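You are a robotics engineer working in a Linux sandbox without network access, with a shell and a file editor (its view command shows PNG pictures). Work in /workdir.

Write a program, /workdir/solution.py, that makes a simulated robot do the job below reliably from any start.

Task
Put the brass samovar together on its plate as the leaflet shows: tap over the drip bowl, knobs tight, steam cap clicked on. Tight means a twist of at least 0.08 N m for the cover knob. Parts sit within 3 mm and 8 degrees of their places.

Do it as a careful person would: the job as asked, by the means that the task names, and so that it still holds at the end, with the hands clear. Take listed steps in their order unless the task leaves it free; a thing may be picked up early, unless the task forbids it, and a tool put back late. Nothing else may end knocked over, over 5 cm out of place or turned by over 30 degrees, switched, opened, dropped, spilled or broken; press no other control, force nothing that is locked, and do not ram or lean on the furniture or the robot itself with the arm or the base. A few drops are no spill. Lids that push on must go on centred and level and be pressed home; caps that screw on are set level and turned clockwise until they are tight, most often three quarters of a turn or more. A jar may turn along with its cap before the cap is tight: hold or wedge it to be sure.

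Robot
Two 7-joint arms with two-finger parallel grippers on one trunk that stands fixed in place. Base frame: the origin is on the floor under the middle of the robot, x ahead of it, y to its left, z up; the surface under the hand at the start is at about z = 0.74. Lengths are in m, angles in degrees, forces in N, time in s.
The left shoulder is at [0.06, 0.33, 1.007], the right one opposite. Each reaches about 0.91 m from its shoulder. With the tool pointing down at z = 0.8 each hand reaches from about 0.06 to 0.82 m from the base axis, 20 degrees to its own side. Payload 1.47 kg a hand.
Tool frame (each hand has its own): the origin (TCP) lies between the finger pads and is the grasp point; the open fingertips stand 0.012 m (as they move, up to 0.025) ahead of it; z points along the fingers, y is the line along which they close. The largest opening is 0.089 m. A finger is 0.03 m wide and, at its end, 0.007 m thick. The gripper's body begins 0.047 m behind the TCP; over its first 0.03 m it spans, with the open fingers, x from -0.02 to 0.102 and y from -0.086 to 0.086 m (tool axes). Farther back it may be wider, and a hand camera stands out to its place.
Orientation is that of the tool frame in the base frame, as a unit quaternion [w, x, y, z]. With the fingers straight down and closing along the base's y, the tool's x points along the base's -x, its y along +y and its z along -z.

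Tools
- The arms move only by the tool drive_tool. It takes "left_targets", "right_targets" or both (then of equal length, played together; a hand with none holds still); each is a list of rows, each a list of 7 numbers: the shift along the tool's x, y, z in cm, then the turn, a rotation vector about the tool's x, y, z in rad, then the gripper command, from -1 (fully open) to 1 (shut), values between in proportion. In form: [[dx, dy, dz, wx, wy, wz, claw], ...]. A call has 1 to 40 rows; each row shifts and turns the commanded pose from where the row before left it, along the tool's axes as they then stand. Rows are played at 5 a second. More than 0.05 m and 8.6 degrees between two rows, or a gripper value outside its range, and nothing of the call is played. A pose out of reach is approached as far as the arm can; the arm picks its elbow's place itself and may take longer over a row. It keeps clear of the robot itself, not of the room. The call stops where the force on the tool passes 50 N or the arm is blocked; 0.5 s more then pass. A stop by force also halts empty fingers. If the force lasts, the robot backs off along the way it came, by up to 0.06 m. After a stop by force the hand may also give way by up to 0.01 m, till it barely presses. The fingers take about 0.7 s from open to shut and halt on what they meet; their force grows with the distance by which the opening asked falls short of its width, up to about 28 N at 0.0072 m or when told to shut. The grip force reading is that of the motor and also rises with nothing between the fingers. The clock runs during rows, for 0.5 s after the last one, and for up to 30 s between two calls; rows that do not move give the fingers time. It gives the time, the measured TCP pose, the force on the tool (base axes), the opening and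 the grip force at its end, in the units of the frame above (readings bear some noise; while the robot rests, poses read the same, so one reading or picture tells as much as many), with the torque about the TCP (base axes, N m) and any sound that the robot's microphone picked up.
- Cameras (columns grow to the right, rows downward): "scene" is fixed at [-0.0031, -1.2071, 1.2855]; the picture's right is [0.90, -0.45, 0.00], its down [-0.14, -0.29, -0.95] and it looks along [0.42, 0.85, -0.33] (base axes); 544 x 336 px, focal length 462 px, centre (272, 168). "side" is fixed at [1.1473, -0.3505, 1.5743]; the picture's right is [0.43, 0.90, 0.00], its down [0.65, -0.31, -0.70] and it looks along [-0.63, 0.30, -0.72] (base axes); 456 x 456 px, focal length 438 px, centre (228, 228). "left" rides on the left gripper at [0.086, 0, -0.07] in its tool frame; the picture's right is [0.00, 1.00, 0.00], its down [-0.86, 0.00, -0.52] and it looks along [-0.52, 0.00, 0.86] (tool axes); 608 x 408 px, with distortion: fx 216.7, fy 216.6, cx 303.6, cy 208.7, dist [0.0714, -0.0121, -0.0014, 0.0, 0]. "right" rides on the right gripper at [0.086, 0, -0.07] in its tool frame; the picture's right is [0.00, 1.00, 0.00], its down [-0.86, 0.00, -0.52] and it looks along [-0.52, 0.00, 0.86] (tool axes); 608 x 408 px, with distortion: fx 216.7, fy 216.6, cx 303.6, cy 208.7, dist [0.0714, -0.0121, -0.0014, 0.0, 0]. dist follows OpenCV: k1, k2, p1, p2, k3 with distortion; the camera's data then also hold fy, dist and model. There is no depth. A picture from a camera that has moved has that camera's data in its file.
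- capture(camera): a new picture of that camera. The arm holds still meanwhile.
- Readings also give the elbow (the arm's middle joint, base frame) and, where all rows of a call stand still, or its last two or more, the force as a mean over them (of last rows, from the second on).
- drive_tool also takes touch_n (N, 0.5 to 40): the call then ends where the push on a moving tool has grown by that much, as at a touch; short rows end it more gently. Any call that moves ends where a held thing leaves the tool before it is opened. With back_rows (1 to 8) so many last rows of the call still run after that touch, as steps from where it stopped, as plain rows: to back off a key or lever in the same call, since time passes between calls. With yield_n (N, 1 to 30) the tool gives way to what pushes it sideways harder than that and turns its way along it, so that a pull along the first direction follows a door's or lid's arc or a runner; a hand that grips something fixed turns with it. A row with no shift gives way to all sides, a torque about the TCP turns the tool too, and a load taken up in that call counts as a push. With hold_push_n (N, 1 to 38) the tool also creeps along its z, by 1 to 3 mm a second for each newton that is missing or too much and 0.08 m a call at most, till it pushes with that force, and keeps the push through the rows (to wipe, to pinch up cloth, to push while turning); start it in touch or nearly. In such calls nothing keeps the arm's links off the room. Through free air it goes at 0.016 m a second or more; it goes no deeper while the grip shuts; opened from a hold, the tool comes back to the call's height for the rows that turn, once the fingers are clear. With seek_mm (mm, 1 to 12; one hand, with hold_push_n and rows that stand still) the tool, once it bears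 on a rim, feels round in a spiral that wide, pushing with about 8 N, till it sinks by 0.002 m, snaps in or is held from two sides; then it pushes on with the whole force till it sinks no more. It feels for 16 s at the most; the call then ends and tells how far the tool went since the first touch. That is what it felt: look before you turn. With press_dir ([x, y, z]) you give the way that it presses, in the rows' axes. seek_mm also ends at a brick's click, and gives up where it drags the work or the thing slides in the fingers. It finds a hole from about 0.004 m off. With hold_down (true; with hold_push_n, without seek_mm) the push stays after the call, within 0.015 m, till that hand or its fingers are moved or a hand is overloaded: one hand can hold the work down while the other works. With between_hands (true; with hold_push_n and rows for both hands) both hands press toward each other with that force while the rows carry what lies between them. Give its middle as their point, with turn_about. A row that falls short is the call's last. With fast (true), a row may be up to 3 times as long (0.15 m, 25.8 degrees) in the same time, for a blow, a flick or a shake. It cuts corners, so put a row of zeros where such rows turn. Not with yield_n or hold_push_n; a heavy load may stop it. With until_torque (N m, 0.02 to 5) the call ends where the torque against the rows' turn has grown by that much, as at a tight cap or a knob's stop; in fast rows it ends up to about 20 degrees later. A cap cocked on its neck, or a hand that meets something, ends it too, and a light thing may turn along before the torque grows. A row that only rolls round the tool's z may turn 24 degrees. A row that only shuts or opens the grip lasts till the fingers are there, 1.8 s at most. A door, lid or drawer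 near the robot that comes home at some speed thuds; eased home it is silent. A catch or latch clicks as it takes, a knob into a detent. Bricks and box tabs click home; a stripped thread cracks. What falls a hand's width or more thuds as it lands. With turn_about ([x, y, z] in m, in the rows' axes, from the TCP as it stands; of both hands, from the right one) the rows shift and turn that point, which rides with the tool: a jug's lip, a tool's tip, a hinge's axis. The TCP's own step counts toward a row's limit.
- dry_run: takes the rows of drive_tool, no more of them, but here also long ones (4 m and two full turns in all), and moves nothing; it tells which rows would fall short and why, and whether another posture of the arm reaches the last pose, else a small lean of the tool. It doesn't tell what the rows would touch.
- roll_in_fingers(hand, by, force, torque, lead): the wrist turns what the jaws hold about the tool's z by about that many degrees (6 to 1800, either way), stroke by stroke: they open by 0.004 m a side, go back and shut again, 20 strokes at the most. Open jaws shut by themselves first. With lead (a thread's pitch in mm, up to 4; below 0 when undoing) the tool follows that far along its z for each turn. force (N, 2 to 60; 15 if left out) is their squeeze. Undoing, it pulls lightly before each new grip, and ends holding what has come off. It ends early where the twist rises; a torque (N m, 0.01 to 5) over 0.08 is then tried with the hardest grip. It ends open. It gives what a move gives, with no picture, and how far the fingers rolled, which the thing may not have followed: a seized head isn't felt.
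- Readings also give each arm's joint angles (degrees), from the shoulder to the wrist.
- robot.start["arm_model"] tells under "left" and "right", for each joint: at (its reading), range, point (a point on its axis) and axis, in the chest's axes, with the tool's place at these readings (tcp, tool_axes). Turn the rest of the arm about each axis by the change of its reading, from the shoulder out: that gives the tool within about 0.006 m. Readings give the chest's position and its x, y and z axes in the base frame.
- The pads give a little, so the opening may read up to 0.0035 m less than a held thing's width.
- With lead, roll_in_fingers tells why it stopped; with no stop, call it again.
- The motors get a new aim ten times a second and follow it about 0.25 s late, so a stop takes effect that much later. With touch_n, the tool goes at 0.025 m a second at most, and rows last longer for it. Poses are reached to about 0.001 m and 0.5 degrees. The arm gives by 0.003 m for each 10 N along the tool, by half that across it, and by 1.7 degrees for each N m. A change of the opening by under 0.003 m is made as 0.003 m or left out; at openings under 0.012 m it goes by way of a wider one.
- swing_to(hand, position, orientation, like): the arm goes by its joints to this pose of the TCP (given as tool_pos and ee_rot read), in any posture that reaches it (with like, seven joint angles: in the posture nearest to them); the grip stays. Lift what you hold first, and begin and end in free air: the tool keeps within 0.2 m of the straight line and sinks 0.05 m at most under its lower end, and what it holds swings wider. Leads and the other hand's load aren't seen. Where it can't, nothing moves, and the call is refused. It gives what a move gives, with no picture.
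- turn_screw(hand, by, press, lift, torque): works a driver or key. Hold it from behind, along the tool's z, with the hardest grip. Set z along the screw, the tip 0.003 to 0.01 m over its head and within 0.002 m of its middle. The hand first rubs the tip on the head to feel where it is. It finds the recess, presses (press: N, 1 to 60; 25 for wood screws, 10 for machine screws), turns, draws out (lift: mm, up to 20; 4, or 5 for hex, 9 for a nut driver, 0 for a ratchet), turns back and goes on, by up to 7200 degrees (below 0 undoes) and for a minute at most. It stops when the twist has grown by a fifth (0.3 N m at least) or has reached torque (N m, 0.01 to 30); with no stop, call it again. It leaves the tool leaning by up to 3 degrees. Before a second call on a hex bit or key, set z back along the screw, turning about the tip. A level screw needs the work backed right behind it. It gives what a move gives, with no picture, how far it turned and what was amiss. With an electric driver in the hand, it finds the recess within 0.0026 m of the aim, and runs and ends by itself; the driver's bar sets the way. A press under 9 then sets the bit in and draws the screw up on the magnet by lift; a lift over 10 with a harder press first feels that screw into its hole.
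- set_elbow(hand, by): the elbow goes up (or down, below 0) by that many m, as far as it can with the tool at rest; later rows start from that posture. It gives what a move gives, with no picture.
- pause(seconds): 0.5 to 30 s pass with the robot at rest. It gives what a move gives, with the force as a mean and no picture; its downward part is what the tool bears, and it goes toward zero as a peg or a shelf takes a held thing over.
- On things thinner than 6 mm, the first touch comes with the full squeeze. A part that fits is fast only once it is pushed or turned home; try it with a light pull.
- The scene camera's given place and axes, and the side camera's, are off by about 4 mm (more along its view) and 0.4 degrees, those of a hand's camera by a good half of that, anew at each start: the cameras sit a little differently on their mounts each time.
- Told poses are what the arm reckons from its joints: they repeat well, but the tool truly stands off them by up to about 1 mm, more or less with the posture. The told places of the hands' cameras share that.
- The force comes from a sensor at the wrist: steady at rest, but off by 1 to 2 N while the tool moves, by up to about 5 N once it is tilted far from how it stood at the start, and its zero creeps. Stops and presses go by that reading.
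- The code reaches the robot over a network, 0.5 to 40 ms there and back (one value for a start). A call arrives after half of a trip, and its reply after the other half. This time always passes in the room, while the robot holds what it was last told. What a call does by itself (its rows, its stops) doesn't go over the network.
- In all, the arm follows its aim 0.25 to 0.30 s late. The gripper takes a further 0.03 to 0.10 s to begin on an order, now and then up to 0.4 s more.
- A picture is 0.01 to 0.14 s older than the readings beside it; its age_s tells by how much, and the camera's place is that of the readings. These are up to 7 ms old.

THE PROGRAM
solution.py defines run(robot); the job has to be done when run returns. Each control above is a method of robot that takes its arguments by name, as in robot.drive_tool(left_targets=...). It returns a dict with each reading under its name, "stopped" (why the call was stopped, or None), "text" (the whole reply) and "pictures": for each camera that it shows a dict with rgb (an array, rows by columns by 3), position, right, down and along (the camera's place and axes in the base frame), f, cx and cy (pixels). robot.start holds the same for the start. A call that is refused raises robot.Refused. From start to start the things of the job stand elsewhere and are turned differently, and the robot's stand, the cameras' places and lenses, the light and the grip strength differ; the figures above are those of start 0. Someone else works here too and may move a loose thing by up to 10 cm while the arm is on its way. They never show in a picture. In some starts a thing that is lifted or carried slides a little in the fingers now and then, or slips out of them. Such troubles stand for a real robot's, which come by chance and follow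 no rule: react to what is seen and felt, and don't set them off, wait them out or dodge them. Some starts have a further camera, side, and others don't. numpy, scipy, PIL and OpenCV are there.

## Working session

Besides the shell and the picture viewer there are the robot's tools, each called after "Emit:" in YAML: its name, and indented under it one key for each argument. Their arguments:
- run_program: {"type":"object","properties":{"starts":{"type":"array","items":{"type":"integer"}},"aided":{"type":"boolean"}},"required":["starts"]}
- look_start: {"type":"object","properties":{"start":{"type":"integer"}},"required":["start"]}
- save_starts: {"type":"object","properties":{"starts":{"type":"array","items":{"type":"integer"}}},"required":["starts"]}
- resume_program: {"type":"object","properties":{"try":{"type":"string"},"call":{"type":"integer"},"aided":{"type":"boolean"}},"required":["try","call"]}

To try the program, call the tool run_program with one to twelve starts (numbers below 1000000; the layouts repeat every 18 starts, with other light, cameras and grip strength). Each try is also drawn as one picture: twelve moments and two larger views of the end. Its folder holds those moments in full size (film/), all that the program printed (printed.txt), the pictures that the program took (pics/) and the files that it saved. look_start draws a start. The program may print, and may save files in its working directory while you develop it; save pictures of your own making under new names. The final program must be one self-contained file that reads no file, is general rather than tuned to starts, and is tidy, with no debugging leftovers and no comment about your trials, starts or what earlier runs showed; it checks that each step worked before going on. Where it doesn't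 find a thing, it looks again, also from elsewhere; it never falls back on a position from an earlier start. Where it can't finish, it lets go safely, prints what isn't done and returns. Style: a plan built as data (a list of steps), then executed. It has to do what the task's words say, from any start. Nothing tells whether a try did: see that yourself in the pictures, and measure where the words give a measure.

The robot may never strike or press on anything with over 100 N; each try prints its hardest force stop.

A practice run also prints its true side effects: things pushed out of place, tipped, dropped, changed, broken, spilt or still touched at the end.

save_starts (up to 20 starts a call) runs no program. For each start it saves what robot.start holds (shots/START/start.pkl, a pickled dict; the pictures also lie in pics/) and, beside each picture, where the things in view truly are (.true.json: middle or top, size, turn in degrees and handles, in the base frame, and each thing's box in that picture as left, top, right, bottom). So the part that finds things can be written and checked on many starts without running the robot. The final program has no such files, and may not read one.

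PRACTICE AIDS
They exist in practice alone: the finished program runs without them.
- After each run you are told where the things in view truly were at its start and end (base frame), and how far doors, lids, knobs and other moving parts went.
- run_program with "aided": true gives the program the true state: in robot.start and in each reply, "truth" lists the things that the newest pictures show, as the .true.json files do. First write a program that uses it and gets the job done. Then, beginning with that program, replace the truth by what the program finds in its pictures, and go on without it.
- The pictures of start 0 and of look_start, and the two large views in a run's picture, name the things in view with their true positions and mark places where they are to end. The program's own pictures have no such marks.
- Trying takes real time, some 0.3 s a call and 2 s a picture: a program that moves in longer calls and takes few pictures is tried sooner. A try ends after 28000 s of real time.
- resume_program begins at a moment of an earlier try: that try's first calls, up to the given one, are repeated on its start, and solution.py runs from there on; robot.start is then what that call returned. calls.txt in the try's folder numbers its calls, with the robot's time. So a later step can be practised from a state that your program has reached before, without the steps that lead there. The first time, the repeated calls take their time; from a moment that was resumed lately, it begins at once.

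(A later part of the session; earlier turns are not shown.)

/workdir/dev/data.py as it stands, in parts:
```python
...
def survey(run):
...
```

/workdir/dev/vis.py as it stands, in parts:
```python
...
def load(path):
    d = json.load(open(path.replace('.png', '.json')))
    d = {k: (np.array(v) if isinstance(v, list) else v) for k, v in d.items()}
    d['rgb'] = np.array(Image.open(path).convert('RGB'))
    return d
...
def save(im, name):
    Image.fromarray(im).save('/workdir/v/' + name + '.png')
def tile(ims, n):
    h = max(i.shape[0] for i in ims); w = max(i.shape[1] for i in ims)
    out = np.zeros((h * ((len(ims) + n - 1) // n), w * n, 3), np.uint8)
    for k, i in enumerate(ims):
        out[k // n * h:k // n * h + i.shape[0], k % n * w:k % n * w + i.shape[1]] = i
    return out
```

```bash
cd /workdir; cat src/d_views.py src/e_finding.py
```

```text
# ---------------------------------------------------------------- pictures

def sample(image, pixels):
    """Bilinear values of an image at pixel positions (..., 2)."""
    flat = (pixels.reshape(-1, 2) - 0.5).astype(np.float32)
    flat = np.concatenate([flat, np.zeros((1024 - len(flat) % 1024, 2), np.float32)]).reshape(-1, 1024, 2)
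    values = cv2.remap(image, flat, None, cv2.INTER_LINEAR, borderMode=cv2.BORDER_REPLICATE)
    return values.reshape(-1, *image.shape[2:])[:pixels.size // 2].reshape(*pixels.shape[:-1], *image.shape[2:])


def camera_pose(picture):
    axes = np.array([picture['right'], picture['down'], picture['along']]).T
    return pose(Rotation.from_matrix(axes).as_matrix(), picture['position'])


class View:
    """A picture with its camera's pose and lens, and a mask of what the hand leaves free."""

    def __init__(self, picture, eye):
        self.rgb = np.ascontiguousarray(picture['rgb'][..., :3])
        self.focal = np.array([picture['f'], picture.get('fy', picture['f'])])
        self.centre = np.array([picture['cx'], picture['cy']])
        self.lens = picture.get('dist', np.zeros(5))
        self.eye = eye
        self.free = np.zeros(self.rgb.shape[:2], np.uint8)
        self.free[3:-3, 3:-3] = 1
        self.fingers, self.balls = [], np.zeros((0, 4))
        self.grains = {}

    def project(self, points):
        p = (points - self.eye[:3, 3]) @ self.eye[:3, :3]
        depth = np.maximum(p[..., 2], 1e-4)
        x, y = p[..., 0] / depth, p[..., 1] / depth
        k1, k2, p1, p2, k3 = self.lens
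        r2 = np.minimum(x * x + y * y, 3.5)
        gain = 1 + r2 * (k1 + r2 * (k2 + r2 * k3))
        u = x * gain + 2 * p1 * x * y + p2 * (r2 + 2 * x * x)
        v = y * gain + 2 * p2 * x * y + p1 * (r2 + 2 * y * y)
        return np.clip(np.stack([u, v], -1) * self.focal + self.centre, -3000, 3000)

    def shows(self, pixels):
        rows, columns = self.free.shape
        return self.free[np.clip(pixels[..., 1], 0, rows - 1).astype(int),
                         np.clip(pixels[..., 0], 0, columns - 1).astype(int)] > 0

    def sees(self, points, things=()):
        """Which points lie in the picture and are not hidden by the arms or by these things."""
        eye = self.eye[:3, 3]
        seen = self.shows(self.project(points))
        rays, ranges = unit(points - eye), np.linalg.norm(points - eye, axis=1)
        middles = self.balls[:, :3] - eye
        along = np.clip(rays @ middles.T, 0, ranges[:, None])
        seen &= np.all(np.sum(middles ** 2, 1) - 2 * along * (rays @ middles.T) + along ** 2 > self.balls[:, 3] ** 2, 1)
        for thing in (*self.fingers, *things):
            if seen.any():
                back = inverse(thing.at)
                seen[seen] = ~thing.kind.shape.hides(apply(back, points[seen]), apply(back, eye))
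        return seen

    def grain(self, blur):
        """The strength and doubled angle of the edges at each pixel, as two numbers of up to 100."""
        if blur not in self.grains:
            smooth = cv2.GaussianBlur(self.rgb.astype(np.float32), (0, 0), 0.7 + 0.3 * blur)
            level = cv2.GaussianBlur(smooth.mean(2), (0, 0), 2) + 30
            across, down = (cv2.Sobel(smooth, -1, k, 1 - k) / (8 * level[..., None]) for k in (1, 0))
            tensor = np.dstack([(across ** 2 - down ** 2).sum(2), (2 * across * down).sum(2)])
            tensor /= np.linalg.norm(tensor, axis=2, keepdims=True) + (0.06 / (1 + 0.3 * blur)) ** 2
            if blur:
                tensor = cv2.GaussianBlur(tensor, (0, 0), 0.7 * blur)
            self.grains[blur] = np.round(100 * tensor).astype(np.int8).reshape(-1, 2)
        return self.grains[blur]

    def agreement(self, pixels, normals, blur):
        """How well the picture's edges at these pixels run across these normals, from -1 to 1."""
        rows, columns = self.free.shape
        index = np.clip(pixels[..., 1].astype(int), 0, rows - 1) * columns + np.clip(pixels[..., 0].astype(int), 0, columns - 1)
        grain = self.grain(blur)[index]
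        a, b = normals[..., 0], normals[..., 1]
        return (grain[..., 0] * (a * a - b * b) + grain[..., 1] * (2 * a * b)) / 100

    def normals(self, points, ways):
        pixels = self.project(points)
        return pixels, unit(self.project(points + ways * 1e-4) - pixels)[..., ::-1] * [1, -1]

    def pixel_size(self, point):
        return np.linalg.norm(point - self.eye[:3, 3]) / self.focal[0]

    def edge_frames(self, points, ways):
        """Pixels, normals in the picture, and how far each edge moves along its normal per metre."""
        pixels = self.project(points)
        slopes = (self.project(points[:, None] + np.eye(3) * 1e-4) - pixels[:, None]) / 1e-4
        normals = unit(np.einsum('nk,nkj->nj', ways, slopes))[:, ::-1] * [1, -1]
        return pixels, normals, np.einsum('nkj,nj->nk', slopes, normals)

    def edge_peaks(self, pixels, normals, reach):
        """Along each normal, the four strongest steps in colour: their offsets and strengths (0 to 1)."""
        offsets = np.arange(-reach - 1.5, reach + 1.6, 0.5)
        across = normals[:, ::-1] * [1, -1]
        grid = pixels[:, None] + normals[:, None] * offsets[:, None]
        profile = sum(sample(self.rgb, grid + across[:, None] * k).astype(np.float32) for k in (-1, 0, 1)) / 3
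        step = np.linalg.norm(profile[:, 3:] - profile[:, :-3], axis=2)
        level = (profile[:, 3:] + profile[:, :-3]).mean(2) / 2 + 40
        left, mid, right = step[:, :-2], step[:, 1:-1], step[:, 2:]
        contrast = np.where((mid > left) & (mid >= right), mid / level[:, 1:-1], 0)
        place = offsets[1:-4] + 0.75 + 0.25 * (left - right) / np.minimum(left - 2 * mid + right, -1e-3)
        best = np.argsort(-contrast, 1)[:, :4]
        contrast = np.take_along_axis(contrast, best, 1) ** 2
        return np.where(contrast > 0, np.take_along_axis(place, best, 1), 0), contrast / (contrast + 0.15 ** 2)


def solve_edges(slopes, offsets, strengths, prior, drift, blur):
    """Robust least squares: the change that moves model edges onto the steps found near them."""
    change = np.zeros(slopes.shape[1])
    for width in (blur, blur, blur * 0.7, blur * 0.5, blur * 0.5):
        miss = offsets - (slopes @ change)[:, None]
        weights = strengths * np.exp(-0.5 * (miss / width) ** 2)
        weights /= np.maximum(weights.sum(1, keepdims=True), 1)
        normal = (slopes.T * weights.sum(1)) @ slopes
        change += np.linalg.solve(normal + prior, slopes.T @ (weights * miss).sum(1) - prior @ (drift + change))
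    miss = offsets - (slopes @ change)[:, None]
    return change, (strengths * np.exp(-0.5 * (miss / 0.8) ** 2)).max(1), normal


MOUNT = pose(np.array([[0, -0.85595, -0.51706], [1, 0, 0], [0, -0.51706, 0.85595]]), (0.0855, 0, -0.07))

# The outline of an open finger as its hand's camera sees it: from, to (mm; y counts from the pad), samples.
FINGER_OUTLINE = [((12, 0, 11.56), (-11, 0, 11.56), 12), ((-14.54, 0, 7), (-14.54, 0, -25), 24),
                  ((15, 2, 11.2), (15, 5, 11.2), 6), ((15, 7.31, 9), (15, 7.31, -3), 12),
                  ((15, 8.3, -8), (15, 8.3, -24), 16)]


def calibrate_mount(pictures):
    """Where a hand's camera truly sits in the tool frame, from the open fingers in its pictures."""
    lines = [(np.linspace(a, b, n) * MM + Y * OPEN / 2) * [1, side, 1] for a, b, n in FINGER_OUTLINE for side in (-1, 1)]
    points = np.concatenate(lines)
    ways = np.concatenate([np.tile(unit(line[-1] - line[0]), (len(line), 1)) for line in lines])
    views = [View(picture, MOUNT) for picture in pictures]
    spread = np.zeros((6, 6))
    spread[:3, :3] = np.eye(3) * 0.0012 ** 2 + np.outer(MOUNT[:3, 2], MOUNT[:3, 2]) * 0.003 ** 2
    spread[3:, 3:] = np.eye(3) * np.radians(0.15) ** 2
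    prior = np.linalg.inv(spread) * 0.3 * len(views)
    drift, mount = np.zeros(6), MOUNT
    for reach, blur in ((10, 6), (8, 4), (6, 3), (4, 2), (3, 1.5), (3, 1), (3, 1)):
        rows = []
        for view in views:
            view.eye = mount
            pixels, normals, slopes = view.edge_frames(points, ways)
            offsets, strengths = view.edge_peaks(pixels, normals, reach)
            rows.append((-np.c_[slopes, np.cross(points - mount[:3, 3], slopes)], offsets, strengths ** 3))
        change, support, _ = solve_edges(*map(np.concatenate, zip(*rows)), prior, drift, blur)
        drift += change
        mount = shift(drift[:3]) @ spin(drift[3:], MOUNT[:3, 3]) @ MOUNT
    return mount, support.mean()
# ---------------------------------------------------------------- fitting and finding things in pictures

def belief(place=0.02, angle=20.0, axes=np.eye(3)):
    """The spread of a pose (m and degrees, along these axes) as a covariance."""
    spread = np.zeros((6, 6))
    spread[:3, :3] = axes * np.square(place) @ axes.T
    spread[3:, 3:] = axes * np.square(np.radians(angle)) @ axes.T
    return spread


def seen_edges(thing, view, others, which=slice(None), spacing=2.0):
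    """The thing's edges that this view shows: points and directions in the base frame."""
    shape = thing.kind.shape
    step = max(spacing * view.pixel_size(thing.middle), shape.radius / 45)
    points, ways = shape.edges(apply(inverse(thing.at), view.eye[:3, 3]), step, which)
    points, ways = apply(thing.at, points), ways @ thing.at[:3, :3].T
    keep = np.linalg.norm(np.cross(ways, unit(points - view.eye[:3, 3])), axis=1) > 0.3
    keep[keep] = view.sees(points[keep], [t for t in others if t is not thing and t.at is not None])
    return points[keep], ways[keep]


def fit(beliefs, views, others=(), reaches=(6, 4, 3, 2)):
    """Move the things (the keys of beliefs) so that their edges meet those in the views."""
    things = list(beliefs)
    others = [*things, *[t for t in others if t not in beliefs]]
    first_view, first_depth = 6 * len(things), 6 * len(things) + 3 * len(views)
    depths = [np.linalg.norm(t.middle - v.eye[:3, 3]) * 0.0002 / t.kind.shape.radius for t in things for v in views]
    prior = 3 * np.linalg.inv(block_diag(*beliefs.values(), np.eye(3 * len(views)) * 0.0006 ** 2, np.diag(depths) ** 2))
    drift = np.zeros(len(prior))
    for reach in reaches:
        rows = []
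        for (i, thing), (j, view) in product(enumerate(things), enumerate(views)):
            points, ways = seen_edges(thing, view, others)
            if len(points) < 4:
                continue
            ray, depth = unit(thing.middle - view.eye[:3, 3]), first_depth + i * len(views) + j
            own = slice(first_view + 3 * j, first_view + 3 * j + 3)
            pixels, normals, slopes = view.edge_frames(points + drift[own] + ray * drift[depth], ways)
            block = np.zeros((len(points), len(prior)))
            block[:, 6 * i:6 * i + 6] = np.c_[slopes, np.cross(points - thing.middle, slopes)]
            block[:, own], block[:, depth] = slopes, slopes @ ray
            rows.append((block, *view.edge_peaks(pixels, normals, reach)))
        if not rows:
            return
        change = solve_edges(*map(np.concatenate, zip(*rows)), prior, drift, reach / 2)[0]
        drift += change
        for i, thing in enumerate(things):
            thing.at = shift(change[6 * i:6 * i + 3]) @ spin(change[6 * i + 3:6 * i + 6], thing.middle) @ thing.at


def likeness(thing, views, others=(), which=slice(None)):
    """How well the views bear the thing out where it is taken to be: about 0.6 if it is there, 0.1 if not."""
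    total, count = 0, 8
    for view in views:
        pixels, normals = view.normals(*seen_edges(thing, view, others, which))
        total, count = total + view.agreement(pixels, normals, 0).sum(), count + len(pixels)
    return total / count


def spin_about_axis(thing, views, others):
    """Turn a thing with a round body about its axis to where its other solids show best."""
    rest = slice(thing.kind.body, None)
    for angles in (range(0, 360, 6), range(-4, 5, 2)):
        trials = [Thing(thing.name, thing.kind, thing.at @ turn(Z, angle)) for angle in angles]
        others = [t for t in others if t is not thing]
        thing.at = max(trials, key=lambda trial: likeness(trial, views, others, rest)).at


def best_views(views, point, count, others=()):
    """The nearest views that show this point."""
    showing = [v for v in views if v.sees(point + 0.008 * np.r_[np.eye(3), -np.eye(3)], others).mean() > 0.6]
    return sorted(showing, key=lambda v: v.pixel_size(point) * (2 - unit(point - v.eye[:3, 3]) @ v.eye[:3, 2]))[:count]


def scan(kind, views, spot, floors, reach, step, rests=None):
    """Poses of a thing near a spot, on these floors and in each of its rests, by how well its outline shows."""
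    rests = kind.rests if rests is None else rests
    lifts = -apply_each(rests, kind.skin - kind.shape.middle)[..., 2].min(1)
    line = np.arange(-round(reach / step), round(reach / step) + 1) * step
    offsets = np.array([(x, y, z - floors[0]) for x in line for y in line for z in floors if np.hypot(x, y) < reach + step / 2])
    middles = np.c_[np.tile(spot[:2], (len(rests), 1)), floors[0] + lifts]
    total, count = np.zeros((len(rests), len(offsets))), np.full((len(rests), len(offsets)), 30.0)
    for view in views:
        centre = middles.mean(0)
        blur = int(np.clip(round(0.6 * step / view.pixel_size(centre)), 1, 4))
        moves = (view.project(centre + offsets) - view.project(centre)).astype(np.float32)
        numbers = np.argmax(np.einsum('nji,nj->ni', rests[:, :3, :3], view.eye[:3, 3] - middles) @ COMPASS.T, 1)
        for k, number in enumerate(numbers):
            points, ways = kind.outline(number)
            R = rests[k, :3, :3]
            pixels, normals = view.normals((points - kind.shape.middle) @ R.T + middles[k], ways @ R.T)
            shown = view.shows(pixels)
            total[k] += view.agreement(pixels[shown] + moves[:, None], normals[shown], blur).sum(1)
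            count[k] += shown.sum()
    scores = total / count
    best = scores.argmax(1)
    return sorted(((scores[k, b], shift(middles[k] + offsets[b]) @ rests[k] @ shift(-kind.shape.middle))
                   for k, b in enumerate(best)), key=lambda found: -found[0])
```

```bash
cd /workdir; cat src/f_room.py src/g_arm.py; cat dev/lib.py dev/vis.py dev/data.py dev/ov.py dev/d1.py dev/e5.py dev/build.sh
```

```text
# ---------------------------------------------------------------- keeping clear

FAR = 0.04


class Setback(Exception):
    """A move or a check did not come out as meant."""


class Room:
    """The table, the counter on its left, the robot's mast and the things whose places are known."""

    def __init__(self):
        self.table = 0.74
        self.counter = 0.52
        self.things = []

    def clearance(self, middles, radii, skip=()):
        """For each set of balls (sets, balls, 3), its least distance from anything, up to FAR."""
        x, y, z = np.moveaxis(middles, -1, 0)
        fixed = np.minimum(np.minimum(z - self.table, np.hypot(x, y) - 0.05), np.maximum(self.counter - y, z - 1.25))
        least = np.minimum((fixed - radii).min(1), FAR)
        low, high = middles.min(1), middles.max(1)
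        for thing in self.things:
            if thing.at is None or thing in skip:
                continue
            shape = thing.kind.shape
            half = (shape.high - shape.low) / 2
            reach = abs(thing.at[:3, :3]) @ half + FAR + radii.max()
            rows = np.flatnonzero(np.all((high > thing.middle - reach) & (low < thing.middle + reach), 1))
            local = apply(inverse(thing.at), middles[rows])
            i, j = np.nonzero((abs(local - shape.middle) - half).max(-1) < FAR + radii)
            np.minimum.at(least, rows[i], shape.distance(local[i, j]) - radii[j])
        return least

    def hand_clearance(self, tools, gap, skip=()):
        hand = hand_balls(round(gap, 3))
        return np.concatenate([self.clearance(apply_each(tools[i:i + 300], hand[:, :3]), hand[:, 3], skip)
                               for i in range(0, len(tools), 300)] + [[]])


def ball_clearance(middles, radii, others):
    """For each set of balls, its least distance from the other balls (rows of x, y, z, radius), up to FAR."""
    least = np.full(len(middles), FAR)
    for group in np.array_split(others, len(others) // 40 + 1):
        low, high = (group[:, :3] - group[:, 3:]).min(0), (group[:, :3] + group[:, 3:]).max(0)
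        i, j = np.nonzero(np.maximum(low - middles, middles - high).max(-1) < FAR + radii)
        np.minimum.at(least, i, (cdist(middles[i, j], group[:, :3]) - group[:, 3]).min(1) - radii[j])
    return least
# ---------------------------------------------------------------- moving one arm

class Link:
    """The robot and its latest readings."""

    def __init__(self, robot):
        self.robot = robot
        self.readings = robot.start

    def call(self, control, **arguments):
        try:
            self.readings = getattr(self.robot, control)(**arguments)
        except self.robot.Refused as refusal:
            raise Setback(f'{control} was refused: {refusal}') from None
        return self.readings


class Arm:
    """One arm with its hand and camera, and the thing that it holds (load)."""

    def __init__(self, link, room, side):
        self.link, self.room, self.side = link, room, side
        start = link.readings
        self.chain = Chain(start['arm_model'][side], pose(np.transpose(start['chest axes']), start['chest position']))
        self.shoulder = self.chain.points[1]
        self.outward = np.sign(self.shoulder[1])
        self.other = None
        self.claw = -1.0
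        self.load = self.in_hand = None
        self.told_mount = inverse(self.tool) @ camera_pose(start['pictures'][side])
        self.mount = MOUNT

    def reading(self, name):
        return np.array(self.link.readings[f'{self.side}_{name}'], float)

    @property
    def tool(self):
        return pose(Rotation.from_quat(self.reading('ee_rot'), scalar_first=True).as_matrix(), self.reading('tool_pos'))

    @property
    def joints(self):
        return self.reading('joint angles')

    @property
    def gap(self):
        return round(float(self.reading('finger_gap')), 3)

    # ---- what it takes up room with

    def hand_and_load(self):
        hand = hand_balls(self.gap)
        if self.load is None:
            return hand
        skin = apply(self.in_hand, self.load.kind.skin)
        return np.r_[hand, np.c_[skin, np.zeros(len(skin))]]

    def body(self, joints=None):
        """All its balls in the base frame."""
        tools, limbs = self.chain.limbs((self.joints if joints is None else joints)[None])
        hand = self.hand_and_load()
        return np.r_[self.column(), np.c_[limbs[0], Chain.LIMB_RADII], np.c_[apply(tools[0], hand[:, :3]), hand[:, 3]]]

    def column(self):
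        return np.array([(*self.shoulder - Z * drop, 0.08) for drop in (0.08, 0.16, 0.24)])

    def limb_clearance(self, joints):
        """How far the arm's links keep from the room, and the hand from its own arm."""
        tools, limbs = self.chain.limbs(joints)
        least = self.room.clearance(limbs[:, 3:], Chain.LIMB_RADII[3:], [self.load])
        hand = balls([(0, -45, -10, 30), (0, 45, -10, 30), (0, 0, -80, 55), (96, 0, -84, 27), (-43, 0, -100, 25)])
        middles = apply_each(tools, hand[:, :3])
        own = np.linalg.norm(middles[:, :, None] - limbs[:, None, :10], axis=-1) - hand[:, 3:] - Chain.LIMB_RADII[:10]
        least = np.minimum(least, own.min((1, 2)))
        return np.minimum(least, ball_clearance(np.c_['1', middles, limbs[:, 9:]], np.r_[hand[:, 3], Chain.LIMB_RADII[9:]],
                                                self.column()))

    def clearance(self, joints, others=None):
        """The least distance of the whole arm and its load from the room, itself and the other arm."""
        tools, limbs = self.chain.limbs(joints)
        hand = self.hand_and_load()
        middles = apply_each(tools, hand[:, :3])
        others = self.other.body() if others is None else others
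        return np.minimum.reduce([self.limb_clearance(joints), ball_clearance(middles, hand[:, 3], others),
                                  self.room.clearance(middles, hand[:, 3], [self.load, self.other.load]),
                                  ball_clearance(limbs, Chain.LIMB_RADII, others)])

    # ---- long moves, by the joints

    def waypoints(self, ends, count, rng):
        """Postures that a way between two postures may lead over: mostly higher and nearer to the shoulder."""
        tools = self.chain.forward(ends)[0]
        raised, joints = [], ends
        for height in (0.04, 0.09, 0.15, 0.22, 0.3):
            targets = tools.copy()
            targets[:, :3, 3] += height * (Z + 2 * height * unit((self.shoulder - tools[:, :3, 3]) * (1, 1, 0)))
            joints, good = self.chain.follow(joints, targets)
            raised += list(joints[good])
        raised += [end - np.eye(7)[1] * back for end in ends for back in (15, 35)]
        mixed = ends[0] + rng.uniform(0, 1, (count, 1)) * (ends[1] - ends[0])
        mixed += rng.uniform(0, 0.7, (count, 1)) * (Chain.EASY - mixed) * (0, 1, 1, 1, 1, 1, 0)
        mixed += rng.normal(0, 14, (count, 7)) - np.eye(7)[1] * rng.uniform(0, 40, (count, 1))
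        found = np.clip(np.r_[raised, mixed], self.chain.low + 10, self.chain.high - 10)
        return found[self.clearance(found) > 0.025]

    def stretch(self, a, b):
        """Postures on the straight way from a to b, close enough for nothing to slip between them."""
        return np.linspace(a, b, int(abs(b - a) @ (0.7, 0.7, 0.5, 0.5, 0.3, 0.3, 0.15) / 1.1) + 3)

    def route(self, goal):
        """The corners of a free way to the goal posture, or None."""
        nodes, rng = np.array([self.joints, goal]), np.random.default_rng(1)
        wanted = self.clearance(nodes)
        wanted = np.minimum(wanted - 0.3 * abs(wanted), 0.022)
        tilts = self.load_tilts(nodes)
        free = {}

        def passable(i, j):
            if (i, j) not in free:
                way = self.stretch(nodes[i], nodes[j])
                tips = self.chain.forward(way)[0]
                need = np.minimum(0.022, (wanted + 0.1 * distance(tips[:, None], ends)).min(1))
                free[i, j] = self.load_tilts(way).max() < tilts.max() + 25 and np.all(self.clearance(way) > need - 1e-3)
            return free[i, j]

        ends = self.chain.forward(nodes)[0]
        for count in (0, 12, 30, 60):
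            if count:
                nodes = np.r_[nodes, self.waypoints(nodes[:2], count, rng)]
            costs = cdist(nodes, nodes, 'euclidean', w=(2, 2, 1, 1, 0.5, 0.5, 0.25)) + 40
            for _ in range(2 * count + 1):
                for (i, j), good in free.items():
                    costs[i, j] *= good
                before = dijkstra(costs, indices=0, return_predecessors=True)[1]
                if before[1] < 0:
                    break
                way = [1]
                while way[0]:
                    way.insert(0, before[way[0]])
                if all(passable(i, j) for i, j in zip(way, way[1:])):
                    return nodes[way[1:]]
        return None

    def load_tilts(self, joints):
        if self.load is None:
            return np.zeros(len(joints))
        return np.degrees(np.arccos(np.clip((self.chain.forward(joints)[0] @ self.in_hand)[:, 2, 2], -1, 1)))

    def swing(self, goal):
        """Go straight in joint space, in legs that bend and sag little."""
        way = np.linspace(self.joints, goal, 21)
        tools = self.chain.forward(way)[0]
        places = tools[:, :3, 3]
        bend = np.linalg.norm(places - np.linspace(places[0], places[-1], 21), axis=1).max()
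        if bend > 0.15 or places[:, 2].min() < places[[0, -1], 2].min() - 0.035:
            self.swing(way[10])
            self.swing(goal)
            return
        orientation = Rotation.from_matrix(tools[-1, :3, :3]).as_quat(scalar_first=True)
        reply = self.link.call('swing_to', hand=self.side, position=places[-1].tolist(),
                               orientation=orientation.tolist(), like=goal.tolist())
        self.carry()
        if reply['stopped']:
            raise Setback(f"the {self.side} arm was stopped: {reply['stopped']}")

    def travel(self, goal):
        if abs(goal - self.joints).max() < 1:
            return
        corners = self.route(goal)
        if corners is None:
            raise Setback(f'no free way for the {self.side} arm')
        for corner in corners:
            self.swing(corner)

    def postures(self, targets, margin=0.02):
        """Postures for these tool poses that keep clear, the easiest and nearest first; and their targets' numbers."""
        joints, which = self.chain.solve(targets, 3 if len(targets) > 20 else 10)
        good = self.clearance(joints) > margin if len(joints) else []
        joints, which = joints[good], which[good]
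        order = np.argsort(self.chain.strain(joints) + self.effort(joints))
        return joints[order], which[order]

    def effort(self, joints, start=None):
        return abs(joints - (self.joints if start is None else start)) @ (2, 2, 2, 2, 2, 2, 1) / 500

    # ---- short moves, along straight lines

    def drive(self, poses, **options):
        """Lead the tool through these poses; the reply of the last call."""
        steps = inverse(np.r_[[self.tool], poses[:-1]]) @ poses
        rows = np.c_[100 * steps[:, :3, 3], rotation_vector(steps), np.full(len(steps), self.claw)].tolist()
        for first in range(0, len(rows), 40):
            reply = self.link.call('drive_tool', **{f'{self.side}_targets': rows[first:first + 40]}, **options)
            self.carry()
            if reply['stopped']:
                break
        return reply

    def glide(self, target, step=0.015, **options):
        count = max(distance(self.tool, target) / step, angle_between(self.tool, target) / 6)
        return self.drive(between(self.tool, target, int(count) + 1), **options)

    def settle(self, target, step=0.015):
        """Glide to the target and take up what error is left."""
        for _ in range(3):
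            if distance(self.tool, target) < 0.0003 and angle_between(self.tool, target) < 0.25:
                return
            reply = self.glide(target, step)
            if reply['stopped']:
                raise Setback(f"the {self.side} hand was stopped: {reply['stopped']}")
        if distance(self.tool, target) > 0.002:
            raise Setback(f'the {self.side} hand fell short')

    def set_gap(self, gap):
        """Drive the fingers to this opening; 0 grips."""
        self.claw = float(np.clip(1 - 2 * gap / OPEN, -1, 1))
        self.link.call('drive_tool', **{f'{self.side}_targets': [[0, 0, 0, 0, 0, 0, self.claw]]})

    def carry(self):
        if self.load is not None:
            self.load.at = self.tool @ self.in_hand

    # ---- its camera

    def picture(self):
        return self.link.robot.capture(camera=self.side)['pictures'][self.side]

    def view(self, picture):
        tool = camera_pose(picture) @ inverse(self.told_mount)
        view = View(picture, tool @ self.mount)
        view.tool = tool
        return view

    def aimed(self, eye, target, up):
        """The tool pose that puts the camera at eye, with target a little above the picture's middle."""
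        along = unit(np.subtract(target, eye))
        return frame(-np.asarray(up), along, eye) @ turn(X, -15) @ inverse(self.mount)
import glob,os,sys,json,pickle,time
os.environ.setdefault('OPENBLAS_NUM_THREADS','1')
for _f in sorted(glob.glob('/workdir/src/*.py')):
    exec(compile(open(_f).read(),_f,'exec'))
from vis import load,save,tile
def quat_pose(p,q): return pose(Rotation.from_quat([q[1],q[2],q[3],q[0]]).as_matrix(),p)
import numpy as np, cv2, json
from PIL import Image
def load(path):
    d = json.load(open(path.replace('.png', '.json')))
    d = {k: (np.array(v) if isinstance(v, list) else v) for k, v in d.items()}
    d['rgb'] = np.array(Image.open(path).convert('RGB'))
    return d
def project(c, P):
    P = np.asarray(P, float) - c['position']
    z = P @ c['along']; x = P @ c['right'] / z; y = P @ c['down'] / z
    if 'dist' in c:
        k1, k2, p1, p2, k3 = c['dist']
        r2 = np.minimum(x * x + y * y, 4.0); g = 1 + k1 * r2 + k2 * r2 ** 2 + k3 * r2 ** 3
        x, y = x * g + 2 * p1 * x * y + p2 * (r2 + 2 * x * x), y * g + p1 * (r2 + 2 * y * y) + 2 * p2 * x * y
    return np.stack([c['f'] * x + c['cx'], c.get('fy', c['f']) * y + c['cy']], -1)
def ortho(c, o, u, v, w, h, res):
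    j, i = np.meshgrid(np.arange(w) - w / 2, np.arange(h) - h / 2)
    P = np.array(o) + j[..., None] * res * np.array(u) + i[..., None] * res * np.array(v)
    uv = project(c, P).astype(np.float32)
    return cv2.remap(c['rgb'], uv[..., 0] - .5, uv[..., 1] - .5, cv2.INTER_CUBIC)
def save(im, name):
    Image.fromarray(im).save('/workdir/v/' + name + '.png')
def tile(ims, n):
    h = max(i.shape[0] for i in ims); w = max(i.shape[1] for i in ims)
    out = np.zeros((h * ((len(ims) + n - 1) // n), w * n, 3), np.uint8)
    for k, i in enumerate(ims):
        out[k // n * h:k // n * h + i.shape[0], k % n * w:k % n * w + i.shape[1]] = i
    return out
from lib import *
def run_views(run):
    fs=sorted(f for f in glob.glob(f'../runs/{run}/pics/*.png') if '/000_' not in f)
    log=pickle.load(open(f'../runs/{run}/log.pkl','rb'))
    V=[]
    for h in('left','right'):
        items=[(f,l) for f,l in zip(fs,log) if l[2]==h]
        if not items: continue
        pics=[dict(l[6],rgb=load(f)['rgb']) for f,l in items]
        told=[inverse(quat_pose(l[3],l[4]))@camera_pose(p) for p,(f,l) in zip(pics,items)]
        tm=pose(Rotation.from_matrix([t[:3,:3] for t in told]).mean().as_matrix(),np.mean([t[:3,3] for t in told],0))
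        op=[p for p,(f,l) in zip(pics,items) if len(l)<8 or l[7][h+'_finger_gap']>.088]
        mount,sup=calibrate_mount(op[:12])
        for p,(f,l) in zip(pics,items):
            tool=camera_pose(p)@inverse(tm)
            v=View(p,tool@mount); v.tool=tool; v.name=l[0]; v.hand=h; v.mount=mount; v.q=l[5]; v.log=l; v.told=tm
            v.free[240:]=0
            V.append(v)
    return V
def truth(s):
    th={}
    for f in sorted(glob.glob(f'../shots/{s}/pics/*.true.json')):
        for t in json.load(open(f))['things']: th[(t['name'],tuple(t['centre']))]=t
    return list(th.values())
def plane(v,T,w,h,res,grid=0.01):
    j,i=np.meshgrid(np.arange(w)-w/2+.5,np.arange(h)-h/2+.5)
    P=apply(T,np.stack([j*res,-i*res,0*j],-1))
    uv=v.project(P).astype(np.float32)-.5
    im=cv2.remap((255*(v.rgb/255.)**.7).astype(np.uint8),uv[...,0],uv[...,1],cv2.INTER_CUBIC)
    if grid:
        for k in range(-100,100):
            a=int(round(w/2+k*grid/res)); b=int(round(h/2+k*grid/res)); col=(255,0,0) if k%5 else (0,0,255)
            if 0<=a<w: im[::(4 if k else 1),a]=col
            if 0<=b<h: im[b,::(4 if k else 1)]=col
    return im
def cached(run):
    f=f'/workdir/dev/cache_{run}.pkl'
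    if not os.path.exists(f): pickle.dump([v.__dict__ for v in run_views(run)],open(f,'wb'))
    out=[]
    for d in pickle.load(open(f,'rb')):
        v=View.__new__(View); v.__dict__.update(d); out.append(v)
    return out
def survey(run):
    log,things=pickle.load(open(f'../runs/{run}/log.pkl','rb')); V=[]
    for h in('left','right'):
        L=[l for l in log if l['side']==h]
        told=[inverse(l['tool'])@camera_pose(l['pic']) for l in L]
        tm=pose(Rotation.from_matrix([t[:3,:3] for t in told]).mean().as_matrix(),np.mean([t[:3,3] for t in told],0))
        mount,sup=calibrate_mount([l['pic'] for l in L[:4]])
        for l in L:
            tool=camera_pose(l['pic'])@inverse(tm); v=View(l['pic'],tool@mount); v.tool=tool; v.tag=l['tag']; v.hand=h; v.free[240:]=0; V.append(v)
    return V,things
from data import *
NAMES={'keyhole plate':'plate','samovar foot':'foot','drip bowl':'bowl','samovar tank':'tank','tap lever':'lever','fire tube':'tube','tank cover':'cover','side handle':'handle','chimney crown':'crown','little teapot':'pot','little teapot top':'lid','cover knob':'knob','steam cap':'cap','samovar parts board':'board','samovar leaflet':'leaflet'}
def overlay(t,v,n=200,margin=1.2,dots=True,others=(),c=None,r=None):
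    c=t.middle if c is None else c; r=t.kind.shape.radius*margin if r is None else r
    d=unit(c-v.eye[:3,3]); u=unit(np.cross(d,-v.eye[:3,1])); w=np.cross(u,d)
    F=pose(np.array([u,w,-d]).T,c); res=r*2/n
    im=plane(v,F,n,n,res,0)
    if dots:
      for t in [t]+list(others):
        pts,_=seen_edges(t,v,others,spacing=res*4/v.pixel_size(c)); q=apply(inverse(F),pts); D=np.linalg.norm(c-v.eye[:3,3])
        q=q[:,:2]*(D/(D-q[:,2]))[:,None]/res*[1,-1]+n/2
        for a,b in q.astype(int):
            if 0<=a<n-1 and 0<=b<n-1: im[b:b+1+(n>250),a:a+1+(n>250)]=(0,60,255) if t.kind.shape.solids[0].colour in('brass','copper') and t.kind.name!='handle' else (255,0,0)
    return im
RUNS=[f'007_start{i}' for i in(0,1,2,5,12,13,14,17)]
from ov import *
out={}; ims=[]
for run in RUNS:
    V,th=survey(run); res=[]; seen=[]; t0=time.time(); line=''
    for t in th:
        n=NAMES.get(t['name']); c=np.array(t['centre'])
        if n in(None,'board','leaflet') or any(n==a and np.linalg.norm(c-b)<.01 for a,b in seen): continue
        seen.append((n,c)); k=KINDS[n]; vs=best_views(V,c,4)
        step=max(.002,k.shape.radius/16)
        f=scan(k,vs,c,[.74,.752],max(.008,k.shape.radius*.25),step); best=None
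        for s,T in f[:3]:
            x=Thing(n,k,T); fit({x:belief()},vs)
            if k.body: spin_about_axis(x,vs[:2],[]); fit({x:belief()},vs,reaches=(3,2))
            l=likeness(x,vs)
            if best is None or l>best[0]: best=(l,s,x)
        l,s,x=best; res.append((n,x.at))
        line+=f" {n} {s:.2f} {l:.2f} {np.linalg.norm(x.middle-c)*1000:.1f}mm {tilt_of(x.at)-t['tilt']:.0f}d |"
        if run==RUNS[5] or l<.4: ims.append(overlay(x,vs[0]))
    out[run]=res; print(run,round(time.time()-t0),line)
pickle.dump(out,open('poses.pkl','wb')); save(tile(ims,7),'o1')
import pickle,time
def run(robot):
    link=Link(robot); room=Room(); L,R=Arm(link,room,'left'),Arm(link,room,'right'); L.other,R.other=R,L
    log=[]; things={}
    def shot(a,tag):
        r=robot.capture(camera=a.side); p=r['pictures'][a.side]
        tr=r['truth']; tr=tr['things'] if isinstance(tr,dict) else tr
        for t in tr: things[(t['name'],tuple(t['centre']))]=t
        log.append(dict(side=a.side,tag=tag,tool=a.tool,joints=a.joints,pic=p))
    def look(a,eye,target,tag):
        T=np.array([a.aimed(eye,target,apply(turn(Z,k),X)) for k in(0,10,-10,25,-25)])
        q,w=a.postures(T)
        if not len(q): print('no posture',a.side,eye); return
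        q=q[np.argmin(w)]
        a.travel(q); shot(a,tag)
    for a in(R,L): shot(a,'start')
    for a in(R,L):
        look(a,(.36,.3*a.outward,1.2),(.55,.2*a.outward,.75),'high')
    b=np.array([t['centre'] for t in things.values() if t['name']=='keyhole plate'][0])-(0,0,.005)
    room.counter=b[1]+.6
    for a in(R,L):
        s=a.outward
        for ex,tx,y in((-.13,-.09,.37),(-.13,-.09,.12),(-.02,.07,.12),(.04,.22,.12),(.04,.22,.37),(-.02,.07,.37)):
            if s<0 and tx>.2 and y>.2: continue
            look(a,b+(ex,s*y,.3 if tx<.2 else .34),b+(tx,s*y,0),'near')
        look(a,(.3,.38*s,1.2),(.55,.1*s,.75),'park')
    pickle.dump((log,list(things.values())),open('log.pkl','wb'))
#!/bin/bash
# usage: build.sh [extra files]; concatenates src and the extras into solution.py
cd /workdir; out=solution.py; : > $out
for f in src/*.py "$@"; do cat $f >> $out; printf '\n\n' >> $out; done
python3 -c "import ast;ast.parse(open('/workdir/solution.py').read())"
```

```bash
cd /workdir; ls v | head -80; ls runs; ls start0/pics; python3 - <<'E'
import json
d=json.load(open('/workdir/shots/0/pics/000_side.true.json'))
for t in d['things']: print(t)
print({k:v for k,v in d.items() if k!='things'})
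E
```

```text
a1.png
a2.png
c1.png
c2.png
c3.png
f1.png
h1.png
h2.png
leafA.png
leafB.png
leafC.png
m1.png
m2.png
o1.png
s0_left.png
s0_right.png
s0_scene.png
s0_side.png
002_start2
003_start0
004_start0
004_start14
005_start0
006_start0
007_start0
007_start1
007_start12
007_start13
007_start14
007_start17
007_start2
007_start3
007_start5
000_left.json
000_left.png
000_right.json
000_right.png
000_scene.json
000_scene.png
000_side.json
000_side.png
{'name': 'keyhole plate', 'centre': [0.483, -0.02, 0.757], 'size': [0.164, 0.235, 0.01], 'yaw': -90.0, 'tilt': 0, 'foot_top_z': [0.752, 0.762], 'box': [201, 212, 272, 280]}
{'name': 'samovar foot', 'centre': [0.333, 0.134, 0.777], 'size': [0.09, 0.09, 0.05], 'yaw': -172.0, 'tilt': 0, 'foot_top_z': [0.752, 0.802], 'box': [243, 172, 274, 202]}
{'name': 'drip bowl', 'centre': [0.32, 0.271, 0.769], 'size': [0.072, 0.072, 0.034], 'yaw': -13.0, 'tilt': 0, 'foot_top_z': [0.752, 0.786], 'box': [286, 159, 311, 180]}
{'name': 'samovar tank', 'centre': [0.684, 0.185, 0.802], 'size': [0.142, 0.176, 0.125], 'yaw': -3.0, 'tilt': 0, 'foot_top_z': [0.74, 0.865], 'box': [316, 219, 396, 282]}
{'name': 'tap lever', 'centre': [0.569, 0.44, 0.765], 'size': [0.03, 0.016, 0.05], 'yaw': -173.0, 'tilt': 0, 'foot_top_z': [0.74, 0.79], 'box': [396, 200, 406, 215]}
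{'name': 'fire tube', 'centre': [0.458, 0.52, 0.76], 'size': [0.04, 0.04, 0.14], 'yaw': 0.0, 'tilt': 90, 'foot_top_z': [0.734, 0.786], 'box': [372, 165, 419, 191]}
{'name': 'tank cover', 'centre': [0.385, -0.198, 0.763], 'size': [0.122, 0.122, 0.023], 'yaw': -73.0, 'tilt': 0, 'foot_top_z': [0.752, 0.775], 'box': [129, 221, 177, 257]}
{'name': 'side handle', 'centre': [0.512, 0.356, 0.757], 'size': [0.03, 0.05, 0.034], 'yaw': -117.0, 'tilt': 43, 'foot_top_z': [0.734, 0.78], 'box': [352, 198, 369, 213]}
{'name': 'side handle', 'centre': [0.426, -0.397, 0.757], 'size': [0.03, 0.05, 0.034], 'yaw': 28.0, 'tilt': 43, 'foot_top_z': [0.734, 0.78], 'box': [69, 270, 91, 288]}
{'name': 'chimney crown', 'centre': [0.52, -0.17, 0.77], 'size': [0.06, 0.06, 0.036], 'yaw': -90.0, 'tilt': 0, 'foot_top_z': [0.752, 0.788], 'box': [169, 255, 195, 283]}
{'name': 'little teapot', 'centre': [0.58, -0.305, 0.786], 'size': [0.135, 0.084, 0.068], 'yaw': -80.0, 'tilt': 0, 'foot_top_z': [0.752, 0.82], 'box': [104, 284, 160, 325]}
{'name': 'little teapot top', 'centre': [0.686, -0.032, 0.755], 'size': [0.048, 0.048, 0.031], 'yaw': -158.0, 'tilt': 0, 'foot_top_z': [0.74, 0.771], 'box': [257, 298, 278, 317]}
{'name': 'cover knob', 'centre': [0.431, -0.306, 0.762], 'size': [0.021, 0.021, 0.03], 'yaw': 139.0, 'tilt': 90, 'foot_top_z': [0.752, 0.773], 'box': [110, 258, 121, 271]}
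{'name': 'cover knob', 'centre': [0.566, -0.475, 0.75], 'size': [0.021, 0.021, 0.03], 'yaw': -114.0, 'tilt': 90, 'foot_top_z': [0.738, 0.763], 'box': [49, 332, 61, 348]}
{'name': 'steam cap', 'centre': [0.493, -0.285, 0.76], 'size': [0.017, 0.017, 0.021], 'yaw': 153.0, 'tilt': 90, 'foot_top_z': [0.752, 0.769], 'box': [128, 276, 136, 286]}
{'name': 'samovar leaflet', 'centre': [0.791, -0.3, 0.873], 'size': [0.42, 0.193, 0.265], 'yaw': -98.0, 'tilt': 0, 'foot_top_z': [0.74, 1.005], 'box': [3, 322, 301, 456]}
{'time_s': 0.0}
```

View /workdir/start0/pics/000_side.png

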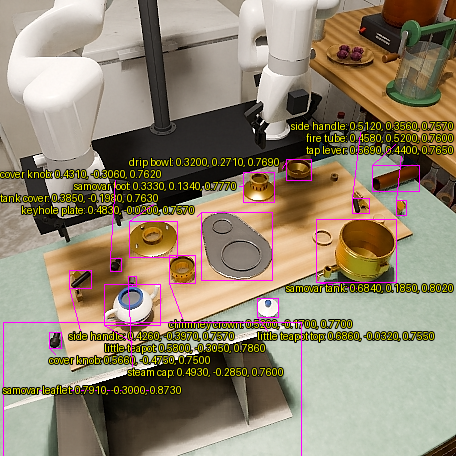

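View /workdir/v/leafA.png

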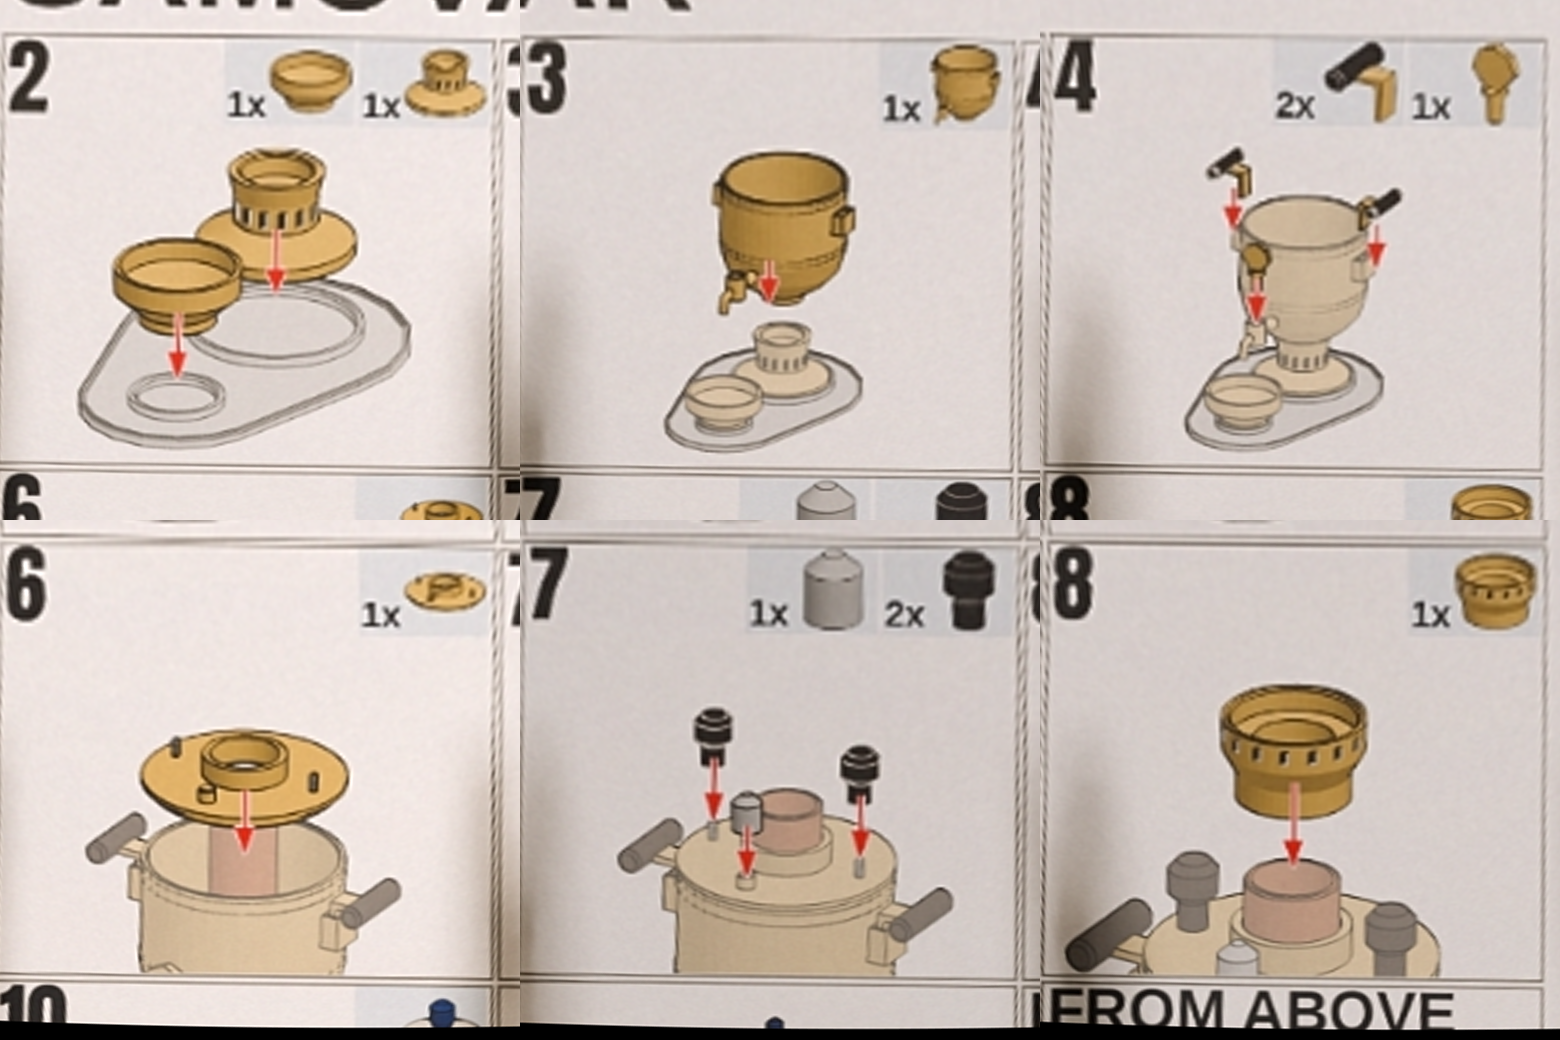

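```bash
cd /workdir/dev; cat > s1.py <<'E'
from ov import *
V,th=survey('007_start0')
print([(v.hand,v.tag) for v in V])
save(tile([v.rgb for v in V if v.tag!='start'][:12],3),'s1')
E
python3 s1.py
```

```text
[('left', 'start'), ('left', 'high'), ('left', 'near'), ('left', 'near'), ('left', 'near'), ('left', 'near'), ('left', 'near'), ('left', 'near'), ('left', 'park'), ('right', 'start'), ('right', 'high'), ('right', 'near'), ('right', 'near'), ('right', 'near'), ('right', 'near'), ('right', 'near'), ('right', 'park')]
```

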